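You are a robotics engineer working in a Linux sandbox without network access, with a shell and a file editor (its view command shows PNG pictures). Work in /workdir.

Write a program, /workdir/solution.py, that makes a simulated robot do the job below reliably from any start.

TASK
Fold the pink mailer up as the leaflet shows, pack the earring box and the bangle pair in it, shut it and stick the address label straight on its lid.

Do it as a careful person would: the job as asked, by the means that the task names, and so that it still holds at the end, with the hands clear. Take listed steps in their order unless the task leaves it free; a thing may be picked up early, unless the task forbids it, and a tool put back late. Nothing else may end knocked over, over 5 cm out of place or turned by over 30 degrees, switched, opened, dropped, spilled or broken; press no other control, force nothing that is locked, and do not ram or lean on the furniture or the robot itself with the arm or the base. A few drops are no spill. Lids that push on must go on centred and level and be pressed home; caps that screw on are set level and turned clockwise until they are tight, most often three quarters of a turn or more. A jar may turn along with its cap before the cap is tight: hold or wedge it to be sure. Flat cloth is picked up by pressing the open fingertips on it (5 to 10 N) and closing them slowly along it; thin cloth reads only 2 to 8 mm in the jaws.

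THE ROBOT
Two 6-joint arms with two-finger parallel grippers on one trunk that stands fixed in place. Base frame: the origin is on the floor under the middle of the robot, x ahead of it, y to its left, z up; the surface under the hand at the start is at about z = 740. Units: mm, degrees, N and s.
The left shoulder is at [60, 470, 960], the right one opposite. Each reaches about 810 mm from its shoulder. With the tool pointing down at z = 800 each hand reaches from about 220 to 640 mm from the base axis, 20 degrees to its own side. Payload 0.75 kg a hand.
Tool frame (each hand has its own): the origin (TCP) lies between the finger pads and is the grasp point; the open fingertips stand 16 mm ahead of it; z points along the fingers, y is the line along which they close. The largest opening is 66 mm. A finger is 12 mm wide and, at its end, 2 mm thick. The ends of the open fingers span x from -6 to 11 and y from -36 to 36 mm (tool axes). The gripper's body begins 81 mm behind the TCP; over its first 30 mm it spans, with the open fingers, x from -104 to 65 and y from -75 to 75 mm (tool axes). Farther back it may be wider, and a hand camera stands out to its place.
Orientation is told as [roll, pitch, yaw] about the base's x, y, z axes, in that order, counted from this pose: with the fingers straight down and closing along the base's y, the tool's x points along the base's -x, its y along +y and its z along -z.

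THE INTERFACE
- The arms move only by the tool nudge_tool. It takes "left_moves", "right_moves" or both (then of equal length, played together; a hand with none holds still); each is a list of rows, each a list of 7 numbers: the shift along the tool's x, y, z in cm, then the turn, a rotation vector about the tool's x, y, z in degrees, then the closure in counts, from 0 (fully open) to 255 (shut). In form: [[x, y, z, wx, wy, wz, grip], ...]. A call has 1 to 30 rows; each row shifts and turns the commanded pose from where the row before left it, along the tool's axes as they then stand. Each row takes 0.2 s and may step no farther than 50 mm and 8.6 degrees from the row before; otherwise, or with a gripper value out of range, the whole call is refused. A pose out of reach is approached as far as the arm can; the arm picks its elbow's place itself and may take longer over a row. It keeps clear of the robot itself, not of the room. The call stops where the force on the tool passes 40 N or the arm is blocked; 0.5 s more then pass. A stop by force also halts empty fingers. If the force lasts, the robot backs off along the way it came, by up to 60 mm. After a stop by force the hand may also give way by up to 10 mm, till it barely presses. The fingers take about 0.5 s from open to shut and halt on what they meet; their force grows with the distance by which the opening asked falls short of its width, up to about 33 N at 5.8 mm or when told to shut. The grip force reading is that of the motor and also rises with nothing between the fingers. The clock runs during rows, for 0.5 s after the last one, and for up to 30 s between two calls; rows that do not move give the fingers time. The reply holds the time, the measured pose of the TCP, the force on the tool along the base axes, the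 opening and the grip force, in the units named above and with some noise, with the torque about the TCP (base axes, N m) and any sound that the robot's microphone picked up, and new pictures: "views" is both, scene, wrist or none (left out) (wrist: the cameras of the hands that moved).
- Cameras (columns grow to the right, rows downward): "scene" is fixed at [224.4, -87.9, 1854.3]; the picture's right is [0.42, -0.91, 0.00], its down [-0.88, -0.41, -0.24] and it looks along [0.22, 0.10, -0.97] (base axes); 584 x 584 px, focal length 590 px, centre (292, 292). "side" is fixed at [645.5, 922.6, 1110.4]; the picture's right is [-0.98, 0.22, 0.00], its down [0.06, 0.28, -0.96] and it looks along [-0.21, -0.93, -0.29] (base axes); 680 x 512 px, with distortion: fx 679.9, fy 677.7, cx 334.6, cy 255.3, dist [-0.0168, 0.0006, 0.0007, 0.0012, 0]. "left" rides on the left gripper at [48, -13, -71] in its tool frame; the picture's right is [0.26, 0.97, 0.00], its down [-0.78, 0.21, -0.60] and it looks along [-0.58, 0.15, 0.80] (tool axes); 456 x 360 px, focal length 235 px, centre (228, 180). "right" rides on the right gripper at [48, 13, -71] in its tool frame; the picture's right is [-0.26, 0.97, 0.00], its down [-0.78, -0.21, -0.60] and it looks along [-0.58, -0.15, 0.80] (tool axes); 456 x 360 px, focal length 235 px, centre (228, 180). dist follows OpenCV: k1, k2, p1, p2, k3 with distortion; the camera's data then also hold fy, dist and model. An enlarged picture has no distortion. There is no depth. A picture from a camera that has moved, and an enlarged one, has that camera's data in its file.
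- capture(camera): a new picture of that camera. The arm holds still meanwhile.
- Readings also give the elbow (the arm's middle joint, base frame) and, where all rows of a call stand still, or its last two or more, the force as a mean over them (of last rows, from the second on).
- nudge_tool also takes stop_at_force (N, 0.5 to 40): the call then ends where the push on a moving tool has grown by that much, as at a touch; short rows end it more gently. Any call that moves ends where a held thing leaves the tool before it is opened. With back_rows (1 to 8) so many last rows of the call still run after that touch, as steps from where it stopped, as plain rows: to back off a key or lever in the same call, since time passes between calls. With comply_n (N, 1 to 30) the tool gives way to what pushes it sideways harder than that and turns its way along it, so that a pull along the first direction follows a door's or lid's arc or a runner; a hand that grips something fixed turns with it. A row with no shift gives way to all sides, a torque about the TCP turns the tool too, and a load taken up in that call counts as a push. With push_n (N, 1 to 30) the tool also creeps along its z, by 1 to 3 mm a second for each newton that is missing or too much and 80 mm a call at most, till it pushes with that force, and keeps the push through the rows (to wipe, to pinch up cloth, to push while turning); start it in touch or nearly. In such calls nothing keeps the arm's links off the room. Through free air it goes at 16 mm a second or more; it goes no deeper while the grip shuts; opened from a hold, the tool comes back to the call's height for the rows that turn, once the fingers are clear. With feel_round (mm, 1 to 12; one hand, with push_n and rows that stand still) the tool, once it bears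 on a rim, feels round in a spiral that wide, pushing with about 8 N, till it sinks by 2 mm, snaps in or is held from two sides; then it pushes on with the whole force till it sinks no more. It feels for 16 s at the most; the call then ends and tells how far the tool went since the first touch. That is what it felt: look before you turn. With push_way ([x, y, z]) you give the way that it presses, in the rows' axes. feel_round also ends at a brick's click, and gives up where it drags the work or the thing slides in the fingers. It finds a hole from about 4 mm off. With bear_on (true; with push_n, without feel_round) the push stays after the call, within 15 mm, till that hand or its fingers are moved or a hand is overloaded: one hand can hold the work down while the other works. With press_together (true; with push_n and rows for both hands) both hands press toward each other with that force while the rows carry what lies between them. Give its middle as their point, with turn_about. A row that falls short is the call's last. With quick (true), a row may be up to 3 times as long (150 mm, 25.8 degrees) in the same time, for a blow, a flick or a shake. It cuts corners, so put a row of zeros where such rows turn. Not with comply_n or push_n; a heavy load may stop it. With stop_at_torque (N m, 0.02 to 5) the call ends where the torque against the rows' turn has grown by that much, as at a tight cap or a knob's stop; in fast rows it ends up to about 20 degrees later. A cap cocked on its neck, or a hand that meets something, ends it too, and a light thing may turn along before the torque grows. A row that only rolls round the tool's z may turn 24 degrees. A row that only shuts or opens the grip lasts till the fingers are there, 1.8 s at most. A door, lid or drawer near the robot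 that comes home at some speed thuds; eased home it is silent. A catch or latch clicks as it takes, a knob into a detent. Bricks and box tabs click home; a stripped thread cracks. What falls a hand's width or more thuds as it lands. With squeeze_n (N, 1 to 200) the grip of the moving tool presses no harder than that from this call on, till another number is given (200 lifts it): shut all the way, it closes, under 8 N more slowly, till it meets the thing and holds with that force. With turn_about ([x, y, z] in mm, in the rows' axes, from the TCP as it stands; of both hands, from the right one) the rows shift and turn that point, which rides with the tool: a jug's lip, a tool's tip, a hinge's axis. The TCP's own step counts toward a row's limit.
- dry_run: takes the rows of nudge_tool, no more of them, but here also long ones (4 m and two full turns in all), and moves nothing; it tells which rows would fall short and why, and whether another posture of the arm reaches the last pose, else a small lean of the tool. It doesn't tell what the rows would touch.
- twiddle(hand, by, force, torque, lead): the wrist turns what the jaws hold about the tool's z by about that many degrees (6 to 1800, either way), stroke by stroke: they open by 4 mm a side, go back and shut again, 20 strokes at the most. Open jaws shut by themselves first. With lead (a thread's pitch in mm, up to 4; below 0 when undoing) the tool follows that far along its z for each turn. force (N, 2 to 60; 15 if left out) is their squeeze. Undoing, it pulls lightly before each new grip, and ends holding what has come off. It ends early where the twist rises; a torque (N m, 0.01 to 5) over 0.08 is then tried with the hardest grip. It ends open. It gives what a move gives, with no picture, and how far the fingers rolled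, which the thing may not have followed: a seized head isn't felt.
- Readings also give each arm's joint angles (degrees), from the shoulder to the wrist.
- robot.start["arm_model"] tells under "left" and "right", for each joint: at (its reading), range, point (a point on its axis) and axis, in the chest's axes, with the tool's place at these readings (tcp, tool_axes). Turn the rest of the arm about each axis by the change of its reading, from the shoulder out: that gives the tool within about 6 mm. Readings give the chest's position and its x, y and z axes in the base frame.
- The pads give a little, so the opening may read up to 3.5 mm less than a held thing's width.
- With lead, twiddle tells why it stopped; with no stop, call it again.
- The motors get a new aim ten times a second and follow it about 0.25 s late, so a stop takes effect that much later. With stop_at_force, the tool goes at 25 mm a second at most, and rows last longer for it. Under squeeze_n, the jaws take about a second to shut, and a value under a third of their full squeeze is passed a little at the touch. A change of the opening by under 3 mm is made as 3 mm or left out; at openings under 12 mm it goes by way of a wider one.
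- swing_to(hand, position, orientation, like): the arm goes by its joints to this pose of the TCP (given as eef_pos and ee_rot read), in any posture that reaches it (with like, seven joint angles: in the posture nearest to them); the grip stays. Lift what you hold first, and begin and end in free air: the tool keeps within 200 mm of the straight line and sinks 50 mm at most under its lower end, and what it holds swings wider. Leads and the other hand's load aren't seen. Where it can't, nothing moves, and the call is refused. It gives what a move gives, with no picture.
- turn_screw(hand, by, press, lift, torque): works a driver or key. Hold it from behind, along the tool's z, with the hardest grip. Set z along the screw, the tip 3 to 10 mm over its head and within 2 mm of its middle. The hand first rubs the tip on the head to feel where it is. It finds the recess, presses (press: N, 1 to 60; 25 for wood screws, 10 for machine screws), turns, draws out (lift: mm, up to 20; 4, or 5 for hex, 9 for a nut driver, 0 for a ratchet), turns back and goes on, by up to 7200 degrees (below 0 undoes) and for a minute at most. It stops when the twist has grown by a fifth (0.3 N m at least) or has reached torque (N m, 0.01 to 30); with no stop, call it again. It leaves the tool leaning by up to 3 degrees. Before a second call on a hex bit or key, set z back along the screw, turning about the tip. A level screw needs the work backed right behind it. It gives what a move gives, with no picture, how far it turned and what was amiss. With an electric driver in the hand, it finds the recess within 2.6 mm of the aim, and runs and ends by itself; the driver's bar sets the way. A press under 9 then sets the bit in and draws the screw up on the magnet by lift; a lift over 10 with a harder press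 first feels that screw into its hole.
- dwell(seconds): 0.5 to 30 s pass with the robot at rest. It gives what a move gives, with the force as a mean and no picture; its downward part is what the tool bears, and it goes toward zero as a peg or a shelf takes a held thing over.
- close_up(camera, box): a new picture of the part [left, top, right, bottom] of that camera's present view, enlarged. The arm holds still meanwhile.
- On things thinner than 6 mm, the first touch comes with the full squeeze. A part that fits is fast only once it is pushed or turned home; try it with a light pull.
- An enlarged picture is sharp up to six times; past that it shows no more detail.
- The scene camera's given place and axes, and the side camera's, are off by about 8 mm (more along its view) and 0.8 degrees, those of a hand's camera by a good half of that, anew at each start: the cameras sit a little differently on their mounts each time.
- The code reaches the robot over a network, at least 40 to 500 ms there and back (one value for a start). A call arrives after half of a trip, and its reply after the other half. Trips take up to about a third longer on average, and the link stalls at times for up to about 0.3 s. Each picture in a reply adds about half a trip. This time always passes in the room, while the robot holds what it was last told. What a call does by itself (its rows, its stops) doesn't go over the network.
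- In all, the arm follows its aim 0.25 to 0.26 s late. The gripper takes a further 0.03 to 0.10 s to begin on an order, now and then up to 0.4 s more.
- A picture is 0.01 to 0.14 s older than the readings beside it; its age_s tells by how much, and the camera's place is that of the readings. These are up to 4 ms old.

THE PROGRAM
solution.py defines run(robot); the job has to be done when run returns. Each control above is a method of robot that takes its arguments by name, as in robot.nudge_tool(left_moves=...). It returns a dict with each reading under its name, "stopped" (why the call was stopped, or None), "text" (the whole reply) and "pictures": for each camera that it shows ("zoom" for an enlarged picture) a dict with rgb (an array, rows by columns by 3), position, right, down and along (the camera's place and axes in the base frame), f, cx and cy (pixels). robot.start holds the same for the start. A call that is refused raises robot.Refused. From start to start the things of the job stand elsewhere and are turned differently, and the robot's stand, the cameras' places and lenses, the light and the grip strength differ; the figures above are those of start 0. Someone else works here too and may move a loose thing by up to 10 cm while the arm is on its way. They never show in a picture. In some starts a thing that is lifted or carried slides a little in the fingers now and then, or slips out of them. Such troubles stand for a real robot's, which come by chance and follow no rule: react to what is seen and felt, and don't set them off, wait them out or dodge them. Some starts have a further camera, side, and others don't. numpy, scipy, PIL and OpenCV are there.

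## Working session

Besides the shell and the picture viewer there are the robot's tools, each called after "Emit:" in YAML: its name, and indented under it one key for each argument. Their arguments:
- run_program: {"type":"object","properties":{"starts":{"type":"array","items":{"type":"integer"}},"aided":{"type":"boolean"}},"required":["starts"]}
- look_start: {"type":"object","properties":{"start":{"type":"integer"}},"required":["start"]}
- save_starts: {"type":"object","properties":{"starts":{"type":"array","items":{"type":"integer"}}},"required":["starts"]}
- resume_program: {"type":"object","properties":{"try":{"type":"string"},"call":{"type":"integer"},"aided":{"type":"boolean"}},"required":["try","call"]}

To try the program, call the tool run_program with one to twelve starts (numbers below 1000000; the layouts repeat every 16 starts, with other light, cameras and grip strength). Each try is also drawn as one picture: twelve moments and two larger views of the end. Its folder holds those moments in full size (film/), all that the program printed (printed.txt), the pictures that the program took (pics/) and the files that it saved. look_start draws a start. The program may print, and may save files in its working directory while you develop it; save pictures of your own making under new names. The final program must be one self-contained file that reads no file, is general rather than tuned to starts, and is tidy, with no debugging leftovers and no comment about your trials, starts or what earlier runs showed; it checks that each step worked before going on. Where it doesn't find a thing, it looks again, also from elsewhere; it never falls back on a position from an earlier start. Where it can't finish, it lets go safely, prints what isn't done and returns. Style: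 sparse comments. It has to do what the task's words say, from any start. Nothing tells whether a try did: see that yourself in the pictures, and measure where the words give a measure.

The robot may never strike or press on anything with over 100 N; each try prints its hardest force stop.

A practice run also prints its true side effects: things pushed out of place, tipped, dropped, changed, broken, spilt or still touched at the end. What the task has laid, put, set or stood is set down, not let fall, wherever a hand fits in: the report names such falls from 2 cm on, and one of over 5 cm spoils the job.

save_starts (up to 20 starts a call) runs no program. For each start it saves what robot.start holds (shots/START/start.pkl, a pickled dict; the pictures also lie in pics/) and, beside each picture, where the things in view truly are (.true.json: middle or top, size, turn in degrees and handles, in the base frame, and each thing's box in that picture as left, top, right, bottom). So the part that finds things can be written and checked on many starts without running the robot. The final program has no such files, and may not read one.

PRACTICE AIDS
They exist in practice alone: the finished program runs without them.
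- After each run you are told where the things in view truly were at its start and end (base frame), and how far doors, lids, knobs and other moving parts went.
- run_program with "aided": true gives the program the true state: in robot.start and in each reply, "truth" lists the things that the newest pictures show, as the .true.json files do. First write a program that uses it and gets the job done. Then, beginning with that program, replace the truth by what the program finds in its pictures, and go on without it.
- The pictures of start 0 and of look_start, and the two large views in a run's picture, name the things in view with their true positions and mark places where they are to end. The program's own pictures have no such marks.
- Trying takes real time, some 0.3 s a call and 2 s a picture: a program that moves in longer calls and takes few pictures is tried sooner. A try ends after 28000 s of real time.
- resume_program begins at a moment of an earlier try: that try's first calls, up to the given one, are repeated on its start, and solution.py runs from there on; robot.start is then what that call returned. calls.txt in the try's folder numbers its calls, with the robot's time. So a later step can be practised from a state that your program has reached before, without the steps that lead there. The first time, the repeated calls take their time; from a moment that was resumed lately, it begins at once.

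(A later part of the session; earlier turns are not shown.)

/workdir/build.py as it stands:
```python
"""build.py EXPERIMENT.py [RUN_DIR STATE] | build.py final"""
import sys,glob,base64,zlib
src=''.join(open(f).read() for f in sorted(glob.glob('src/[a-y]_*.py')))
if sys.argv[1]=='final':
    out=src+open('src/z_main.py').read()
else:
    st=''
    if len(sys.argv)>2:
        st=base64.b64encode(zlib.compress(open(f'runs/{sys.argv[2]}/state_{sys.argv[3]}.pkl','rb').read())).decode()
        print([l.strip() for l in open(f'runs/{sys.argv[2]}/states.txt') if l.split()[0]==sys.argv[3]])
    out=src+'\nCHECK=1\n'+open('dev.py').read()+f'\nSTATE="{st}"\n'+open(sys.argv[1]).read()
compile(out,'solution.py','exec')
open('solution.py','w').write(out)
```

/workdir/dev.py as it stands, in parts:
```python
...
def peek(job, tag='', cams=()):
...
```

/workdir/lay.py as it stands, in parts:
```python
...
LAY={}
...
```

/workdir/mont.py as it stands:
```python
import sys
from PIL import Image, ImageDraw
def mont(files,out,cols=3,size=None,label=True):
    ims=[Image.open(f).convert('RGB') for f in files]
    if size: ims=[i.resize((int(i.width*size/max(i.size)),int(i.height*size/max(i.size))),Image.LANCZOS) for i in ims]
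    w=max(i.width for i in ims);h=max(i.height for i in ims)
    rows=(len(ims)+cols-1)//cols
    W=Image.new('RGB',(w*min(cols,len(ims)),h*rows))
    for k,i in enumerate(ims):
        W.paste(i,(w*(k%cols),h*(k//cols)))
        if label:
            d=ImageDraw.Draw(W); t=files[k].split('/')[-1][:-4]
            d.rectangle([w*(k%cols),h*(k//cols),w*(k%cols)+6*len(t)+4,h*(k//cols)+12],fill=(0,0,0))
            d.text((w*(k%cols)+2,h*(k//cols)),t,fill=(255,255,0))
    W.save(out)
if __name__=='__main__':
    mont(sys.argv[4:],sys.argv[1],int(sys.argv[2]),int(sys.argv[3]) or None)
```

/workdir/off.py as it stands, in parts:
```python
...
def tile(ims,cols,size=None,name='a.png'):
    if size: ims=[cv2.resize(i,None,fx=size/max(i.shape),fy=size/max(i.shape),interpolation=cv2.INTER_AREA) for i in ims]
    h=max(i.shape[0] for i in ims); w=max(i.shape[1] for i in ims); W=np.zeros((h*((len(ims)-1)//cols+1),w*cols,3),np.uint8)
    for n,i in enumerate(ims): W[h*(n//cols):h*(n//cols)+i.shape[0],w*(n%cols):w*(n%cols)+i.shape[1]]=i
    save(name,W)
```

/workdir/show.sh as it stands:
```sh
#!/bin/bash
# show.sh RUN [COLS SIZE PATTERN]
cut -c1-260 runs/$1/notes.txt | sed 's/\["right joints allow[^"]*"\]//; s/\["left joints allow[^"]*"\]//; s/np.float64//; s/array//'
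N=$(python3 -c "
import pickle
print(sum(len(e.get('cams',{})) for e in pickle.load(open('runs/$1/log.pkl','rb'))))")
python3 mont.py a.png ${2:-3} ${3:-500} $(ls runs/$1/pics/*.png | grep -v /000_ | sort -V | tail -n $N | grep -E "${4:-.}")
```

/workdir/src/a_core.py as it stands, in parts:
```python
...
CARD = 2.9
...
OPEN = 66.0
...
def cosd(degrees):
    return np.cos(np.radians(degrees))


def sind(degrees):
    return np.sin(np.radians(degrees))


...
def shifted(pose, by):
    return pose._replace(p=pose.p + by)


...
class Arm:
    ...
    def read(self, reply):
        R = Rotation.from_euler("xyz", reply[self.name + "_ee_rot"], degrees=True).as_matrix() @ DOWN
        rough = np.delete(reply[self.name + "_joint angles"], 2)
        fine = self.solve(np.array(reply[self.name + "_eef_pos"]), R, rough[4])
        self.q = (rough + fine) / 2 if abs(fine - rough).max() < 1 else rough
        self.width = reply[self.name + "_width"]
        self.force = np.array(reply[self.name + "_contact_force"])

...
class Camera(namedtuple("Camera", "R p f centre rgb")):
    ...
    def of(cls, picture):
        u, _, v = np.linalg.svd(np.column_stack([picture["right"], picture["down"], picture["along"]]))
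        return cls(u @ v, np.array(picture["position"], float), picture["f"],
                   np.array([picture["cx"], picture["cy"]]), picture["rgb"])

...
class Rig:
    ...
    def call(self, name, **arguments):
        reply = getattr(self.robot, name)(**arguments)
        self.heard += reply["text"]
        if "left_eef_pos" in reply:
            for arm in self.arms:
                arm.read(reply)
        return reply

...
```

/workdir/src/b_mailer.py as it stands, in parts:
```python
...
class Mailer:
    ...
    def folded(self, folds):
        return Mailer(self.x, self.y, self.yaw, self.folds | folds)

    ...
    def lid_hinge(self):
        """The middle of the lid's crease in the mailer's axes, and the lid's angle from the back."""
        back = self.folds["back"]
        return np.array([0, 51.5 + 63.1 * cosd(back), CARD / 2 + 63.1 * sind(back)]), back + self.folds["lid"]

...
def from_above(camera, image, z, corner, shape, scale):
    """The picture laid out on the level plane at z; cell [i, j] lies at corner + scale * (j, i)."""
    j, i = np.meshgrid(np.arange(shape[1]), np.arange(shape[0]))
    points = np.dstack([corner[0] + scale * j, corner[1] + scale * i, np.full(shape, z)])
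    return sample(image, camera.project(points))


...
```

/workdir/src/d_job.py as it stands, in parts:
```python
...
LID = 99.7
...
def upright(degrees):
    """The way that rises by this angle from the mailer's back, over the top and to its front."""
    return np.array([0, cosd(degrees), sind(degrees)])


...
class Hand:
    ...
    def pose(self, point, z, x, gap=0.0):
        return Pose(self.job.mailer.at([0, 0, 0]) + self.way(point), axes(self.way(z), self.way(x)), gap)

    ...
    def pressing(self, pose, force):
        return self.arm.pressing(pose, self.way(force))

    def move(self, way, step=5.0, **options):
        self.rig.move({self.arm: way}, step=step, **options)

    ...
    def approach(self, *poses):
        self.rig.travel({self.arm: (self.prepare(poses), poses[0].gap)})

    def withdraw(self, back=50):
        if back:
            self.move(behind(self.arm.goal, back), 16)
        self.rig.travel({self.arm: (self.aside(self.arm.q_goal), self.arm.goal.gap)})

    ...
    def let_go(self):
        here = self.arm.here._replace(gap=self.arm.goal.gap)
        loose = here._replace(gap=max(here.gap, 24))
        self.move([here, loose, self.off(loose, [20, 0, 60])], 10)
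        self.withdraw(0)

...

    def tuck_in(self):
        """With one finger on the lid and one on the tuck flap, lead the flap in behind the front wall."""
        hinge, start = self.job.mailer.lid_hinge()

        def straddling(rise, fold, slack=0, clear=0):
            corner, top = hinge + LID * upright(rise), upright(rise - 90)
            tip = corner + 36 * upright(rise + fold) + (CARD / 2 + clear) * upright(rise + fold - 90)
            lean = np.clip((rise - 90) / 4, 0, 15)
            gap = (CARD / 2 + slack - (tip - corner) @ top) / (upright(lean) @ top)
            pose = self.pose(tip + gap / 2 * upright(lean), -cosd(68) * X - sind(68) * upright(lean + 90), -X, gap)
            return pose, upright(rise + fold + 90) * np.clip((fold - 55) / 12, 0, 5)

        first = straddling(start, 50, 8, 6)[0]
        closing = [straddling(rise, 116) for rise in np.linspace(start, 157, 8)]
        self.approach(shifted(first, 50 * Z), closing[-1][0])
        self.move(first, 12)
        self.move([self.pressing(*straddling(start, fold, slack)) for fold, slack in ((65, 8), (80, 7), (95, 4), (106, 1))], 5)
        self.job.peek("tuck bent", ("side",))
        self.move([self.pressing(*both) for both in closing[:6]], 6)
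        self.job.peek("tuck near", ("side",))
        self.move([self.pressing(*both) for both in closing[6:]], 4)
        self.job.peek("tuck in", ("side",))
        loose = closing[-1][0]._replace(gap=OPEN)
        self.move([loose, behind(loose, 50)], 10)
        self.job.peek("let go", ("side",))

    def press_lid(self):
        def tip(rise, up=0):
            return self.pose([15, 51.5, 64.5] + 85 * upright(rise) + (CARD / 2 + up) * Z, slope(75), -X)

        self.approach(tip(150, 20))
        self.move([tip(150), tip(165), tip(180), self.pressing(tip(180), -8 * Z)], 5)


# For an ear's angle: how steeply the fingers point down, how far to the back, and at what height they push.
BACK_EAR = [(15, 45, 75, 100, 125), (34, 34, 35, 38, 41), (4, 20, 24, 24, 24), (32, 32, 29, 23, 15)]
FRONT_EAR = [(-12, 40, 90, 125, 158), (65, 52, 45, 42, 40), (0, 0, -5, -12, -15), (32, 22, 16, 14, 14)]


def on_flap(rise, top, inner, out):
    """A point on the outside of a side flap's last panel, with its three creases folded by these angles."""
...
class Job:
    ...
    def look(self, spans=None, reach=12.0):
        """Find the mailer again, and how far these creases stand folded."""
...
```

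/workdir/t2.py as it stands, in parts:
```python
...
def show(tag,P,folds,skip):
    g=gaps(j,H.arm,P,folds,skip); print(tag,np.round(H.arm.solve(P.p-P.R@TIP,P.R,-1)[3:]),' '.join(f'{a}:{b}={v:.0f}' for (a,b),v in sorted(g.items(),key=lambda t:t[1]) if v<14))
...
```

```bash
cd /workdir && cat > sh2.sh <<'EOF'
#!/bin/bash
./show.sh "$@" | sed -E 's/ (Lbe|Lfe|Rbe|Rfe|Lo|Ro|F)=(89|90|91)//g; s/ (Li|Ri)=(9[6-9]|100)//g; s/ (Lt|Rt)=8[0-4]//g' | cut -c1-210
EOF
chmod +x sh2.sh; ./sh2.sh 040_start4 4 400 zoom
```

```text
349 tuck bent L [ 0. 39. 152.4] miss [4. -0.1 3.4] w 39.3 F [1 0 4] | R [83.4 -16.5 69.1] miss [-12. 9.1 24.2] w 48.1 F [-2 0 17] 
350  truth: B=89 Lw=94 lid=1 Rw=94 tuck=112 | [-4.8 -3. 2. ] 1 0
351 tuck near L [-3.2 6.7 114.2] miss [3.2 7.6 11.6] w 40.8 F [0 3 4] 
352  truth: B=91 Lw=94 lid=23 Rw=94 tuck=132 | [-4.8 -3. 1. ] 1 0
353 tuck in L [-3.9 11.1 86.8] miss [1. 10.5 8.3] w 56.9 F [1 3 5] 
354  truth: B=91 Lw=94 lid=20 Rw=94 tuck=78 | [-4.8 -4. 1. ] 1 0
355 let go L [-22.4 -16.8 118. ] miss [-3.6 7.5 -1.5] w 66.0 F [3 3 -1] | R [83.7 -19.4 68.3] miss [-11.7 6.2 23.4] w 47.6 F [1 0 21] 
356  truth: Lw=94 lid=11 Rw=94 tuck=73 | [-12.3 -20.3 4. ] 12 2
358 pressed L [-32.9 1.4 81.3] miss [-11.7 39.5 27.4] w 43.2 F [-12 3 28] | R [84.9 -19.2 67.4] miss [-10.4 6.4 22.5] w 47.6 F [1 1 20] 
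359  truth: B=91 Lw=87 lid=-5 Rw=94 tuck=119 | [-11.1 -29.2 1. ] 16 0
361 off L [-36.2 -3.5 107.9] miss [-3.6 -4.7 -13.2] w 42.9 F [2 -1 -8] | R [81.1 -28.9 67.3] miss [-14.2 -3.3 22.4] w 48.6 F [2 -4 20] 
362  truth: B=86 Lw=87 lid=-16 Rw=94 tuck=120 | [-20.2 -24.5 16. ] 15 15
366 look 366 32 -91.6 n=0 lid=65
366  truth: B=89 Lw=87 lid=-8 Rw=94 tuck=130 | [-322.2 -29.8 109. ] 57 5
366 end ['2.06 times; it has an f, cx and cy of its own']
367  truth: B=89 Lw=87 lid=-8 Rw=94 tuck=130 | [-323.2 -29.8 109. ] 57 5
```

View /workdir/a.png

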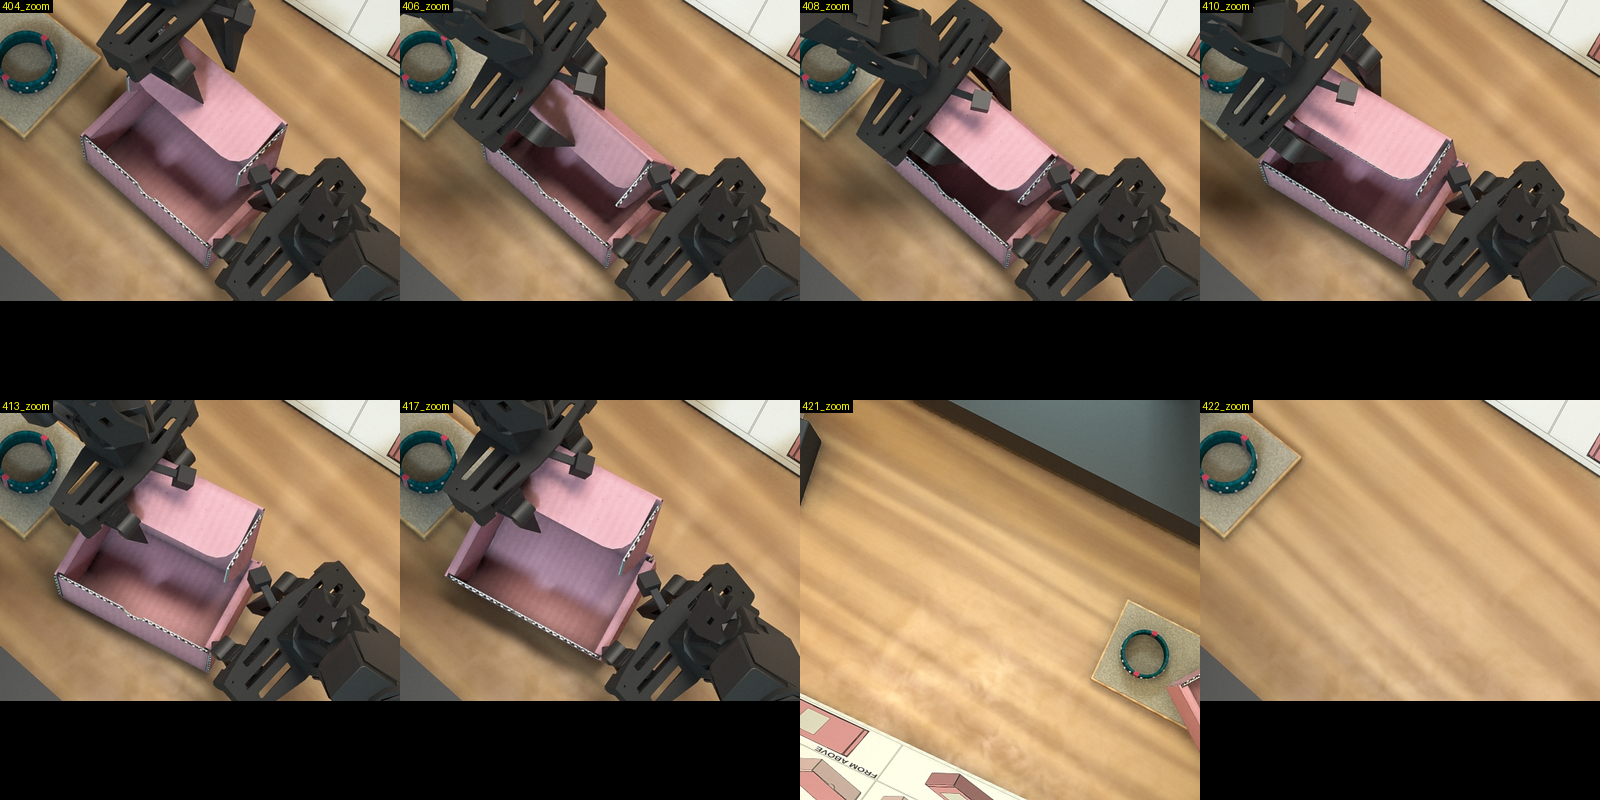

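```bash
cd /workdir && python3 - <<'EOF'
s=open('src/d_job.py').read()
a=s.index("    def tuck_in(self):"); b=s.index("# For an ear's angle")
s=s[:a]+'''    def tuck_in(self):
        """With one finger on the lid and one on the tuck flap, lead the flap in behind the front wall; press the lid home."""
        hinge, start = self.job.mailer.lid_hinge()

        def jaws(front, gap, lean):
            return self.pose(front + gap / 2 * upright(lean), -cosd(68) * X - sind(68) * upright(lean + 90), -X, gap)

        def straddling(rise, fold, slack=0, clear=0, drive=0):
            corner, top = hinge + LID * upright(rise), upright(rise - 90)
            tip = corner + 30 * upright(rise + fold) + (CARD / 2 + clear) * upright(rise + fold - 90)
            lean = np.clip((rise - 90) / 4, 0, 15)
            gap = (CARD / 2 + slack - (tip - corner) @ top) / (upright(lean) @ top)
            return self.pressing(jaws(tip, gap, lean), -np.clip((fold - 55) / 15, 0, 3) * upright(rise) - drive * top)

        def on_lid(rise, force):
            back = hinge + 68 * upright(rise) + CARD / 2 * upright(rise - 90)
            return self.pressing(jaws(back - OPEN * upright(15), OPEN, 15), force * upright(rise + 90))

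        first = straddling(start, 50, 10, 6)
        closing = [straddling(rise, 118, drive=2.5) for rise in np.linspace(start, 160, 9)[1:]]
        self.approach(shifted(first, 50 * Z), closing[-1], on_lid(180, 0))
        self.move(first, 12)
        self.move([straddling(start, fold, slack) for fold, slack in ((65, 9), (80, 7), (95, 4), (108, 1))], 5)
        self.job.peek("tuck bent", ("side",))
        self.move(closing[:3], 6)
        self.job.peek("tuck 3", ("side",))
        self.move(closing[3:6], 6)
        self.job.peek("tuck near", ("side",))
        self.move(closing[6:], 4)
        self.job.peek("tuck in", ("side",))
        self.move(on_lid(161, 3), 4)
        self.job.peek("let go", ("side",))
        self.move([on_lid(170, 5), on_lid(180, 12)], 4)
        self.job.peek("pressed", ("side",))
        self.rig.call("dwell", seconds=12)
        self.move([on_lid(180, 0), shifted(on_lid(180, 0), 70 * Z)], 8)
        self.job.peek("off", ("side",))
        self.withdraw(0)


'''+s[b:]
open('src/d_job.py','w').write(s)
EOF
cat > x/e26.py <<'EOF'
def experiment(job):
    L,R=job.hands
    job.mailer=job.mailer.folded({'back':89.5,'lid':-1})
    L.tuck_in(); R.let_go(); job.mailer=job.mailer.folded({'lid':88,'tuck':92}); job.look({'lid':(40,100)}); job.peek('end',('side',))
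EOF
python3 build.py x/e26.py 039_start4 wingl
```

```text
['wingl 345']
```

Emit:
resume_program:
  try: "039_start4"
  call: 345
  aided: true

```text
start 4: the program ran to its end; ended at 796 s after 23 calls; force stops 0; side effects: none; picture: runs/041_start4/film.png
truly, at the start (base frame, mm): pink mailer middle [250.0, -43.0, 741.0], turned -66.0 degrees; earring box middle [342.0, 339.0, 760.0], turned 7.0 degrees; pink mailer inside top [254.0, -41.0, 743.0], turned -66.0 degrees; bangle pair middle [344.0, 234.0, 761.0], turned 1.0 degrees; address label middle [310.0, -379.0, 815.0], turned -73.0 degrees; pink mailer right back ear middle [367.0, -103.0, 741.0], turned to 0.0 degrees (shut 90.0, open 0.0); pink mailer right outer wall middle [297.0, -148.0, 741.0], turned to -0.0 degrees (shut 90.0, open 0.0); pink mailer right wall top middle [312.0, -180.0, 741.0], turned to -0.0 degrees (shut 90.0, open 0.0); pink mailer right inner wall middle [326.0, -211.0, 741.0], turned to -0.0 degrees (shut 90.0, open 0.0); pink mailer back wall middle [326.0, -9.0, 741.0], turned to -0.0 degrees (shut 90.0, open 0.0); pink mailer right lid wing middle [439.0, -62.0, 741.0], turned to 0.0 degrees (shut 90.0, open 0.0); pink mailer right front ear middle [218.0, -170.0, 741.0], turned to -0.0 degrees (shut 90.0, open 0.0); pink mailer lid middle [400.0, 24.0, 741.0], turned to -0.0 degrees (shut 90.0, open 0.0); pink mailer front wall middle [175.0, -77.0, 741.0], turned to 0.0 degrees (shut 90.0, open 0.0); pink mailer left back ear middle [283.0, 84.0, 741.0], turned to 0.0 degrees (shut 90.0, open 0.0); pink mailer left outer wall middle [203.0, 62.0, 741.0], turned to -0.0 degrees (shut 90.0, open 0.0)
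truly, at the end (base frame, mm): pink mailer middle [363.0, 37.0, 741.0], turned -91.0 degrees; earring box middle [342.0, 339.0, 760.0], turned 7.0 degrees; pink mailer inside top [367.0, 37.0, 743.0], turned -91.0 degrees; bangle pair middle [344.0, 234.0, 761.0], turned 1.0 degrees; address label middle [310.0, -379.0, 815.0], turned -73.0 degrees; label feeder middle [356.0, -365.0, 777.0], turned -73.0 degrees; order board middle [343.0, 284.0, 745.0], turned 1.0 degrees; pink mailer right wall top middle [362.0, -43.0, 805.0], turned to 81.4 degrees (shut 90.0, open 0.0); pink mailer right outer wall middle [362.0, -47.0, 773.0], turned to 89.6 degrees (shut 90.0, open 0.0); pink mailer right inner wall middle [362.0, -40.0, 775.0], turned to 97.9 degrees (shut 90.0, open 0.0); pink mailer right lid wing middle [363.0, -34.0, 779.0], turned to 94.1 degrees (shut 90.0, open 0.0); pink mailer right front ear middle [332.0, -43.0, 772.0], turned to 89.5 degrees (shut 90.0, open 0.0); pink mailer left wall top middle [365.0, 117.0, 805.0], turned to 80.3 degrees (shut 90.0, open 0.0); pink mailer lid middle [364.0, 37.0, 802.0], turned to 91.5 degrees (shut 90.0, open 0.0); pink mailer left outer wall middle [365.0, 120.0, 773.0], turned to 89.6 degrees (shut 90.0, open 0.0); pink mailer back wall middle [414.0, 36.0, 773.0], turned to 91.1 degrees (shut 90.0, open 0.0)
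truly, parts that move: pink mailer right back ear turns from 90 (shut) to 0 (open) degrees: 0 at the start, 0 to 0 on the way, 0 at the end; pink mailer right outer wall turns from 90 (shut) to 0 (open) degrees: -0 at the start, -0 to 90 on the way, 89.6 at the end; pink mailer right wall top turns from 90 (shut) to 0 (open) degrees: -0 at the start, -0 to 81.4 on the way, 81.4 at the end; pink mailer right inner wall turns from 90 (shut) to 0 (open) degrees: -0 at the start, -0 to 98 on the way, 97.9 at the end; pink mailer back wall turns from 90 (shut) to 0 (open) degrees: -0 at the start, -0 to 91.2 on the way, 91.1 at the end; pink mailer right lid wing turns from 90 (shut) to 0 (open) degrees: 0 at the start, 0 to 94.1 on the way, 94.1 at the end; pink mailer right front ear turns from 90 (shut) to 0 (open) degrees: -0 at the start, -0 to 89.5 on the way, 89.5 at the end; pink mailer lid turns from 90 (shut) to 0 (open) degrees: -0 at the start, -1 to 91.5 on the way, 91.5 at the end
```

```bash
cd /workdir && ./sh2.sh 041_start4 5 320 zoom
```

```text
349 tuck bent L [-0.8 42.2 155.7] miss [0.8 2.6 4.6] w 32.0 F [0 0 5] | R [83.8 -16.2 69. ] miss [-11.5 9.4 24.1] w 48.1 F [-2 1 18] 
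350  truth: B=89 Lw=94 lid=1 Rw=94 tuck=110 | [-4.8 -3. 2. ] 1 0
351 tuck 3 L [ 0.2 6.7 136.3] miss [1.6 6. 10.8] w 29.9 F [1 1 5] 
352  truth: B=91 Lw=94 lid=21 Rw=94 tuck=117 | [-4.8 -3. 1. ] 1 0
353 tuck near L [ 2. -15.1 104.2] miss [5.9 0.4 10. ] w 36.1 F [0 -1 7] 
354  truth: Lw=94 lid=47 Rw=94 tuck=120 | [-4.8 -3. 1. ] 1 0
355 tuck in L [ 2.7 -17.3 75.6] miss [7.6 -5.3 5.2] w 48.4 F [0 -5 8] 
356  truth: Lw=94 lid=74 Rw=94 tuck=113 | [-4.8 -3. 1. ] 1 0
357 let go L [-4. -40. 76.2] miss [-2.2 7.7 2.1] w 66.0 F [1 3 0] | R [83.3 -16.3 69. ] miss [-12. 9.3 24.1] w 47.6 F [0 0 19] 
358  truth: Lw=94 lid=71 Rw=94 tuck=104 | [-4.8 -3. 1. ] 1 0
359 pressed L [-5.1 -46.7 54.5] miss [6.6 8.5 16.7] w 66.0 F [-7 -5 19] 
360  truth: Lw=94 lid=92 Rw=94 tuck=88 | [-4.8 -3. 1. ] 1 0
362 off L [-1.9 -45.8 124.8] miss [-1.9 2. -2.7] w 66.0 F [0 0 -2] 
363  truth: B=91 Lw=94 lid=92 Rw=94 tuck=88 | [-4.8 -3. 2. ] 1 0
367 look 366 31 -92.0 n=168 lid=83
367  truth: B=91 lid=92 Rw=94 | [-6.3 -3.6 1. ] 1 0
367 end ['2.06 times; it has an f, cx and cy of its own']
368  truth: B=91 lid=92 Rw=94 | [-6.3 -3.6 1. ] 1 0
```

View /workdir/a.png

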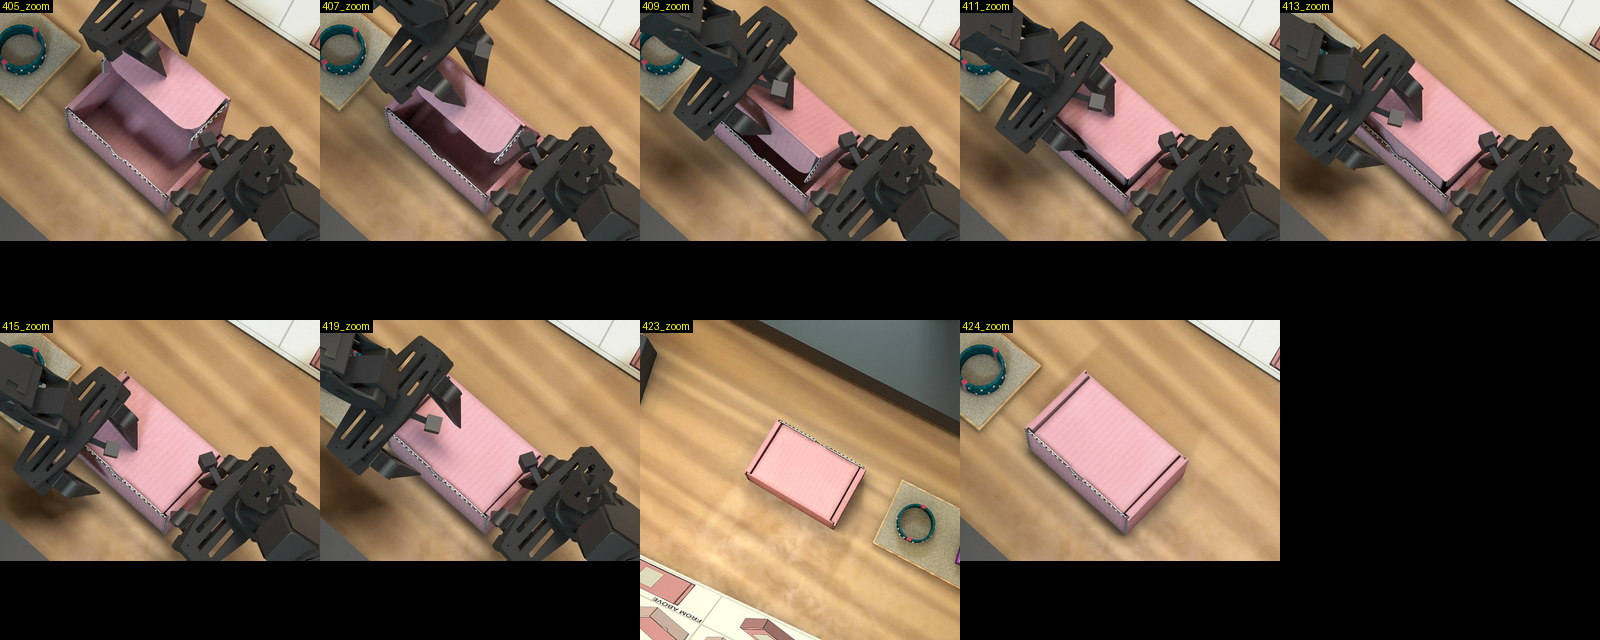

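```bash
cd /workdir && ls shots; cat > t11.py <<'EOF'
from lay import *
ims=[]; im2=[]
for n in range(16):
    S=pickle.load(open(f'shots/{n}/start.pkl','rb')); cam=Camera.of(S['pictures']['scene']); T=LAY[n]
    l=np.array(T['address label']['centre']); g=(np.array(T['earring box']['centre'])+T['bangle pair']['centre'])/2
    ims.append(from_above(cam,cam.rgb.astype(np.float32),815,l[:2]-[70,100],(200,200),1.0))
    im2.append(from_above(cam,cam.rgb.astype(np.float32),770,g[:2]-130,(200,200),1.3))
tile([np.uint8(np.nan_to_num(i)) for i in ims+im2],8)
print(LAY[4]['address label'],LAY[4]['earring box'],LAY[4]['bangle pair'],sep='\n')
EOF
python3 t11.py
```

```text
0
1
10
11
12
13
14
15
2
3
4
5
6
7
8
9
{'name': 'address label', 'centre': [310.0, -379.0, 815.0], 'size': [50.0, 70.0, 0.0], 'yaw': -73.0, 'tilt': 0, 'foot_top_z': [815.0, 816.0]}
{'name': 'earring box', 'centre': [342.0, 339.0, 760.0], 'size': [50.0, 50.0, 19.0], 'yaw': 7.0, 'tilt': 0, 'foot_top_z': [751.0, 770.0], 'box': [346, 116, 392, 150]}
{'name': 'bangle pair', 'centre': [344.0, 234.0, 761.0], 'size': [63.0, 63.0, 21.0], 'yaw': 1.0, 'tilt': 0, 'foot_top_z': [751.0, 772.0], 'box': [289, 101, 330, 143]}
```

View /workdir/a.png

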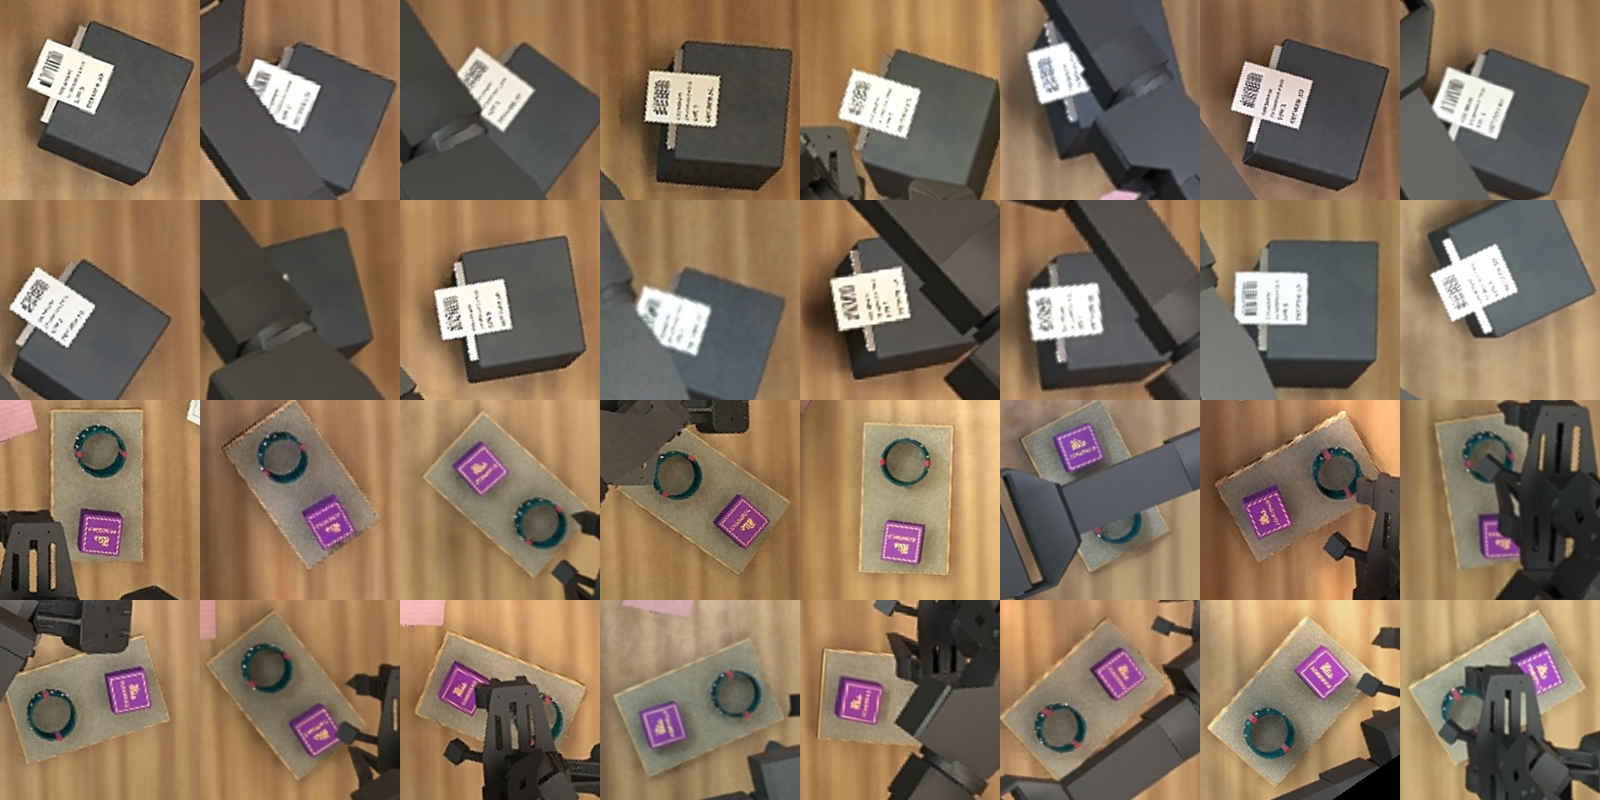

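```bash
cd /workdir; ls; ls src x | head -80; wc -l src/*.py; cat build.py
```

```text
a.png
build.py
dev.py
geo.py
kin.py
lay.py
lib0.py
m1.txt
m2.txt
mock.py
mont.py
off.py
old
pics
rect.py
runs
sh2.sh
shots
show.sh
solution.py
src
start0
t1.py
t10.py
t11.py
t2.py
t3.py
t4.py
t5.py
t6.py
t7.py
t8.py
t9.py
t_find.py
vis0.py
x
src:
a_core.py
b_mailer.py
d_job.py

x:
_.py
e1.py
e10.py
e11.py
e12.py
e13.py
e14.py
e15.py
e16.py
e17.py
e18.py
e19.py
e2.py
e20.py
e21.py
e22.py
e23.py
e24.py
e25.py
e26.py
e3.py
e4.py
e5.py
e6.py
e7.py
e8.py
e9.py
h.py
  361 src/a_core.py
  316 src/b_mailer.py
  500 src/d_job.py
 1177 total
"""build.py EXPERIMENT.py [RUN_DIR STATE] | build.py final"""
import sys,glob,base64,zlib
src=''.join(open(f).read() for f in sorted(glob.glob('src/[a-y]_*.py')))
if sys.argv[1]=='final':
    out=src+open('src/z_main.py').read()
else:
    st=''
    if len(sys.argv)>2:
        st=base64.b64encode(zlib.compress(open(f'runs/{sys.argv[2]}/state_{sys.argv[3]}.pkl','rb').read())).decode()
        print([l.strip() for l in open(f'runs/{sys.argv[2]}/states.txt') if l.split()[0]==sys.argv[3]])
    out=src+'\nCHECK=1\n'+open('dev.py').read()+f'\nSTATE="{st}"\n'+open(sys.argv[1]).read()
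compile(out,'solution.py','exec')
open('solution.py','w').write(out)
```

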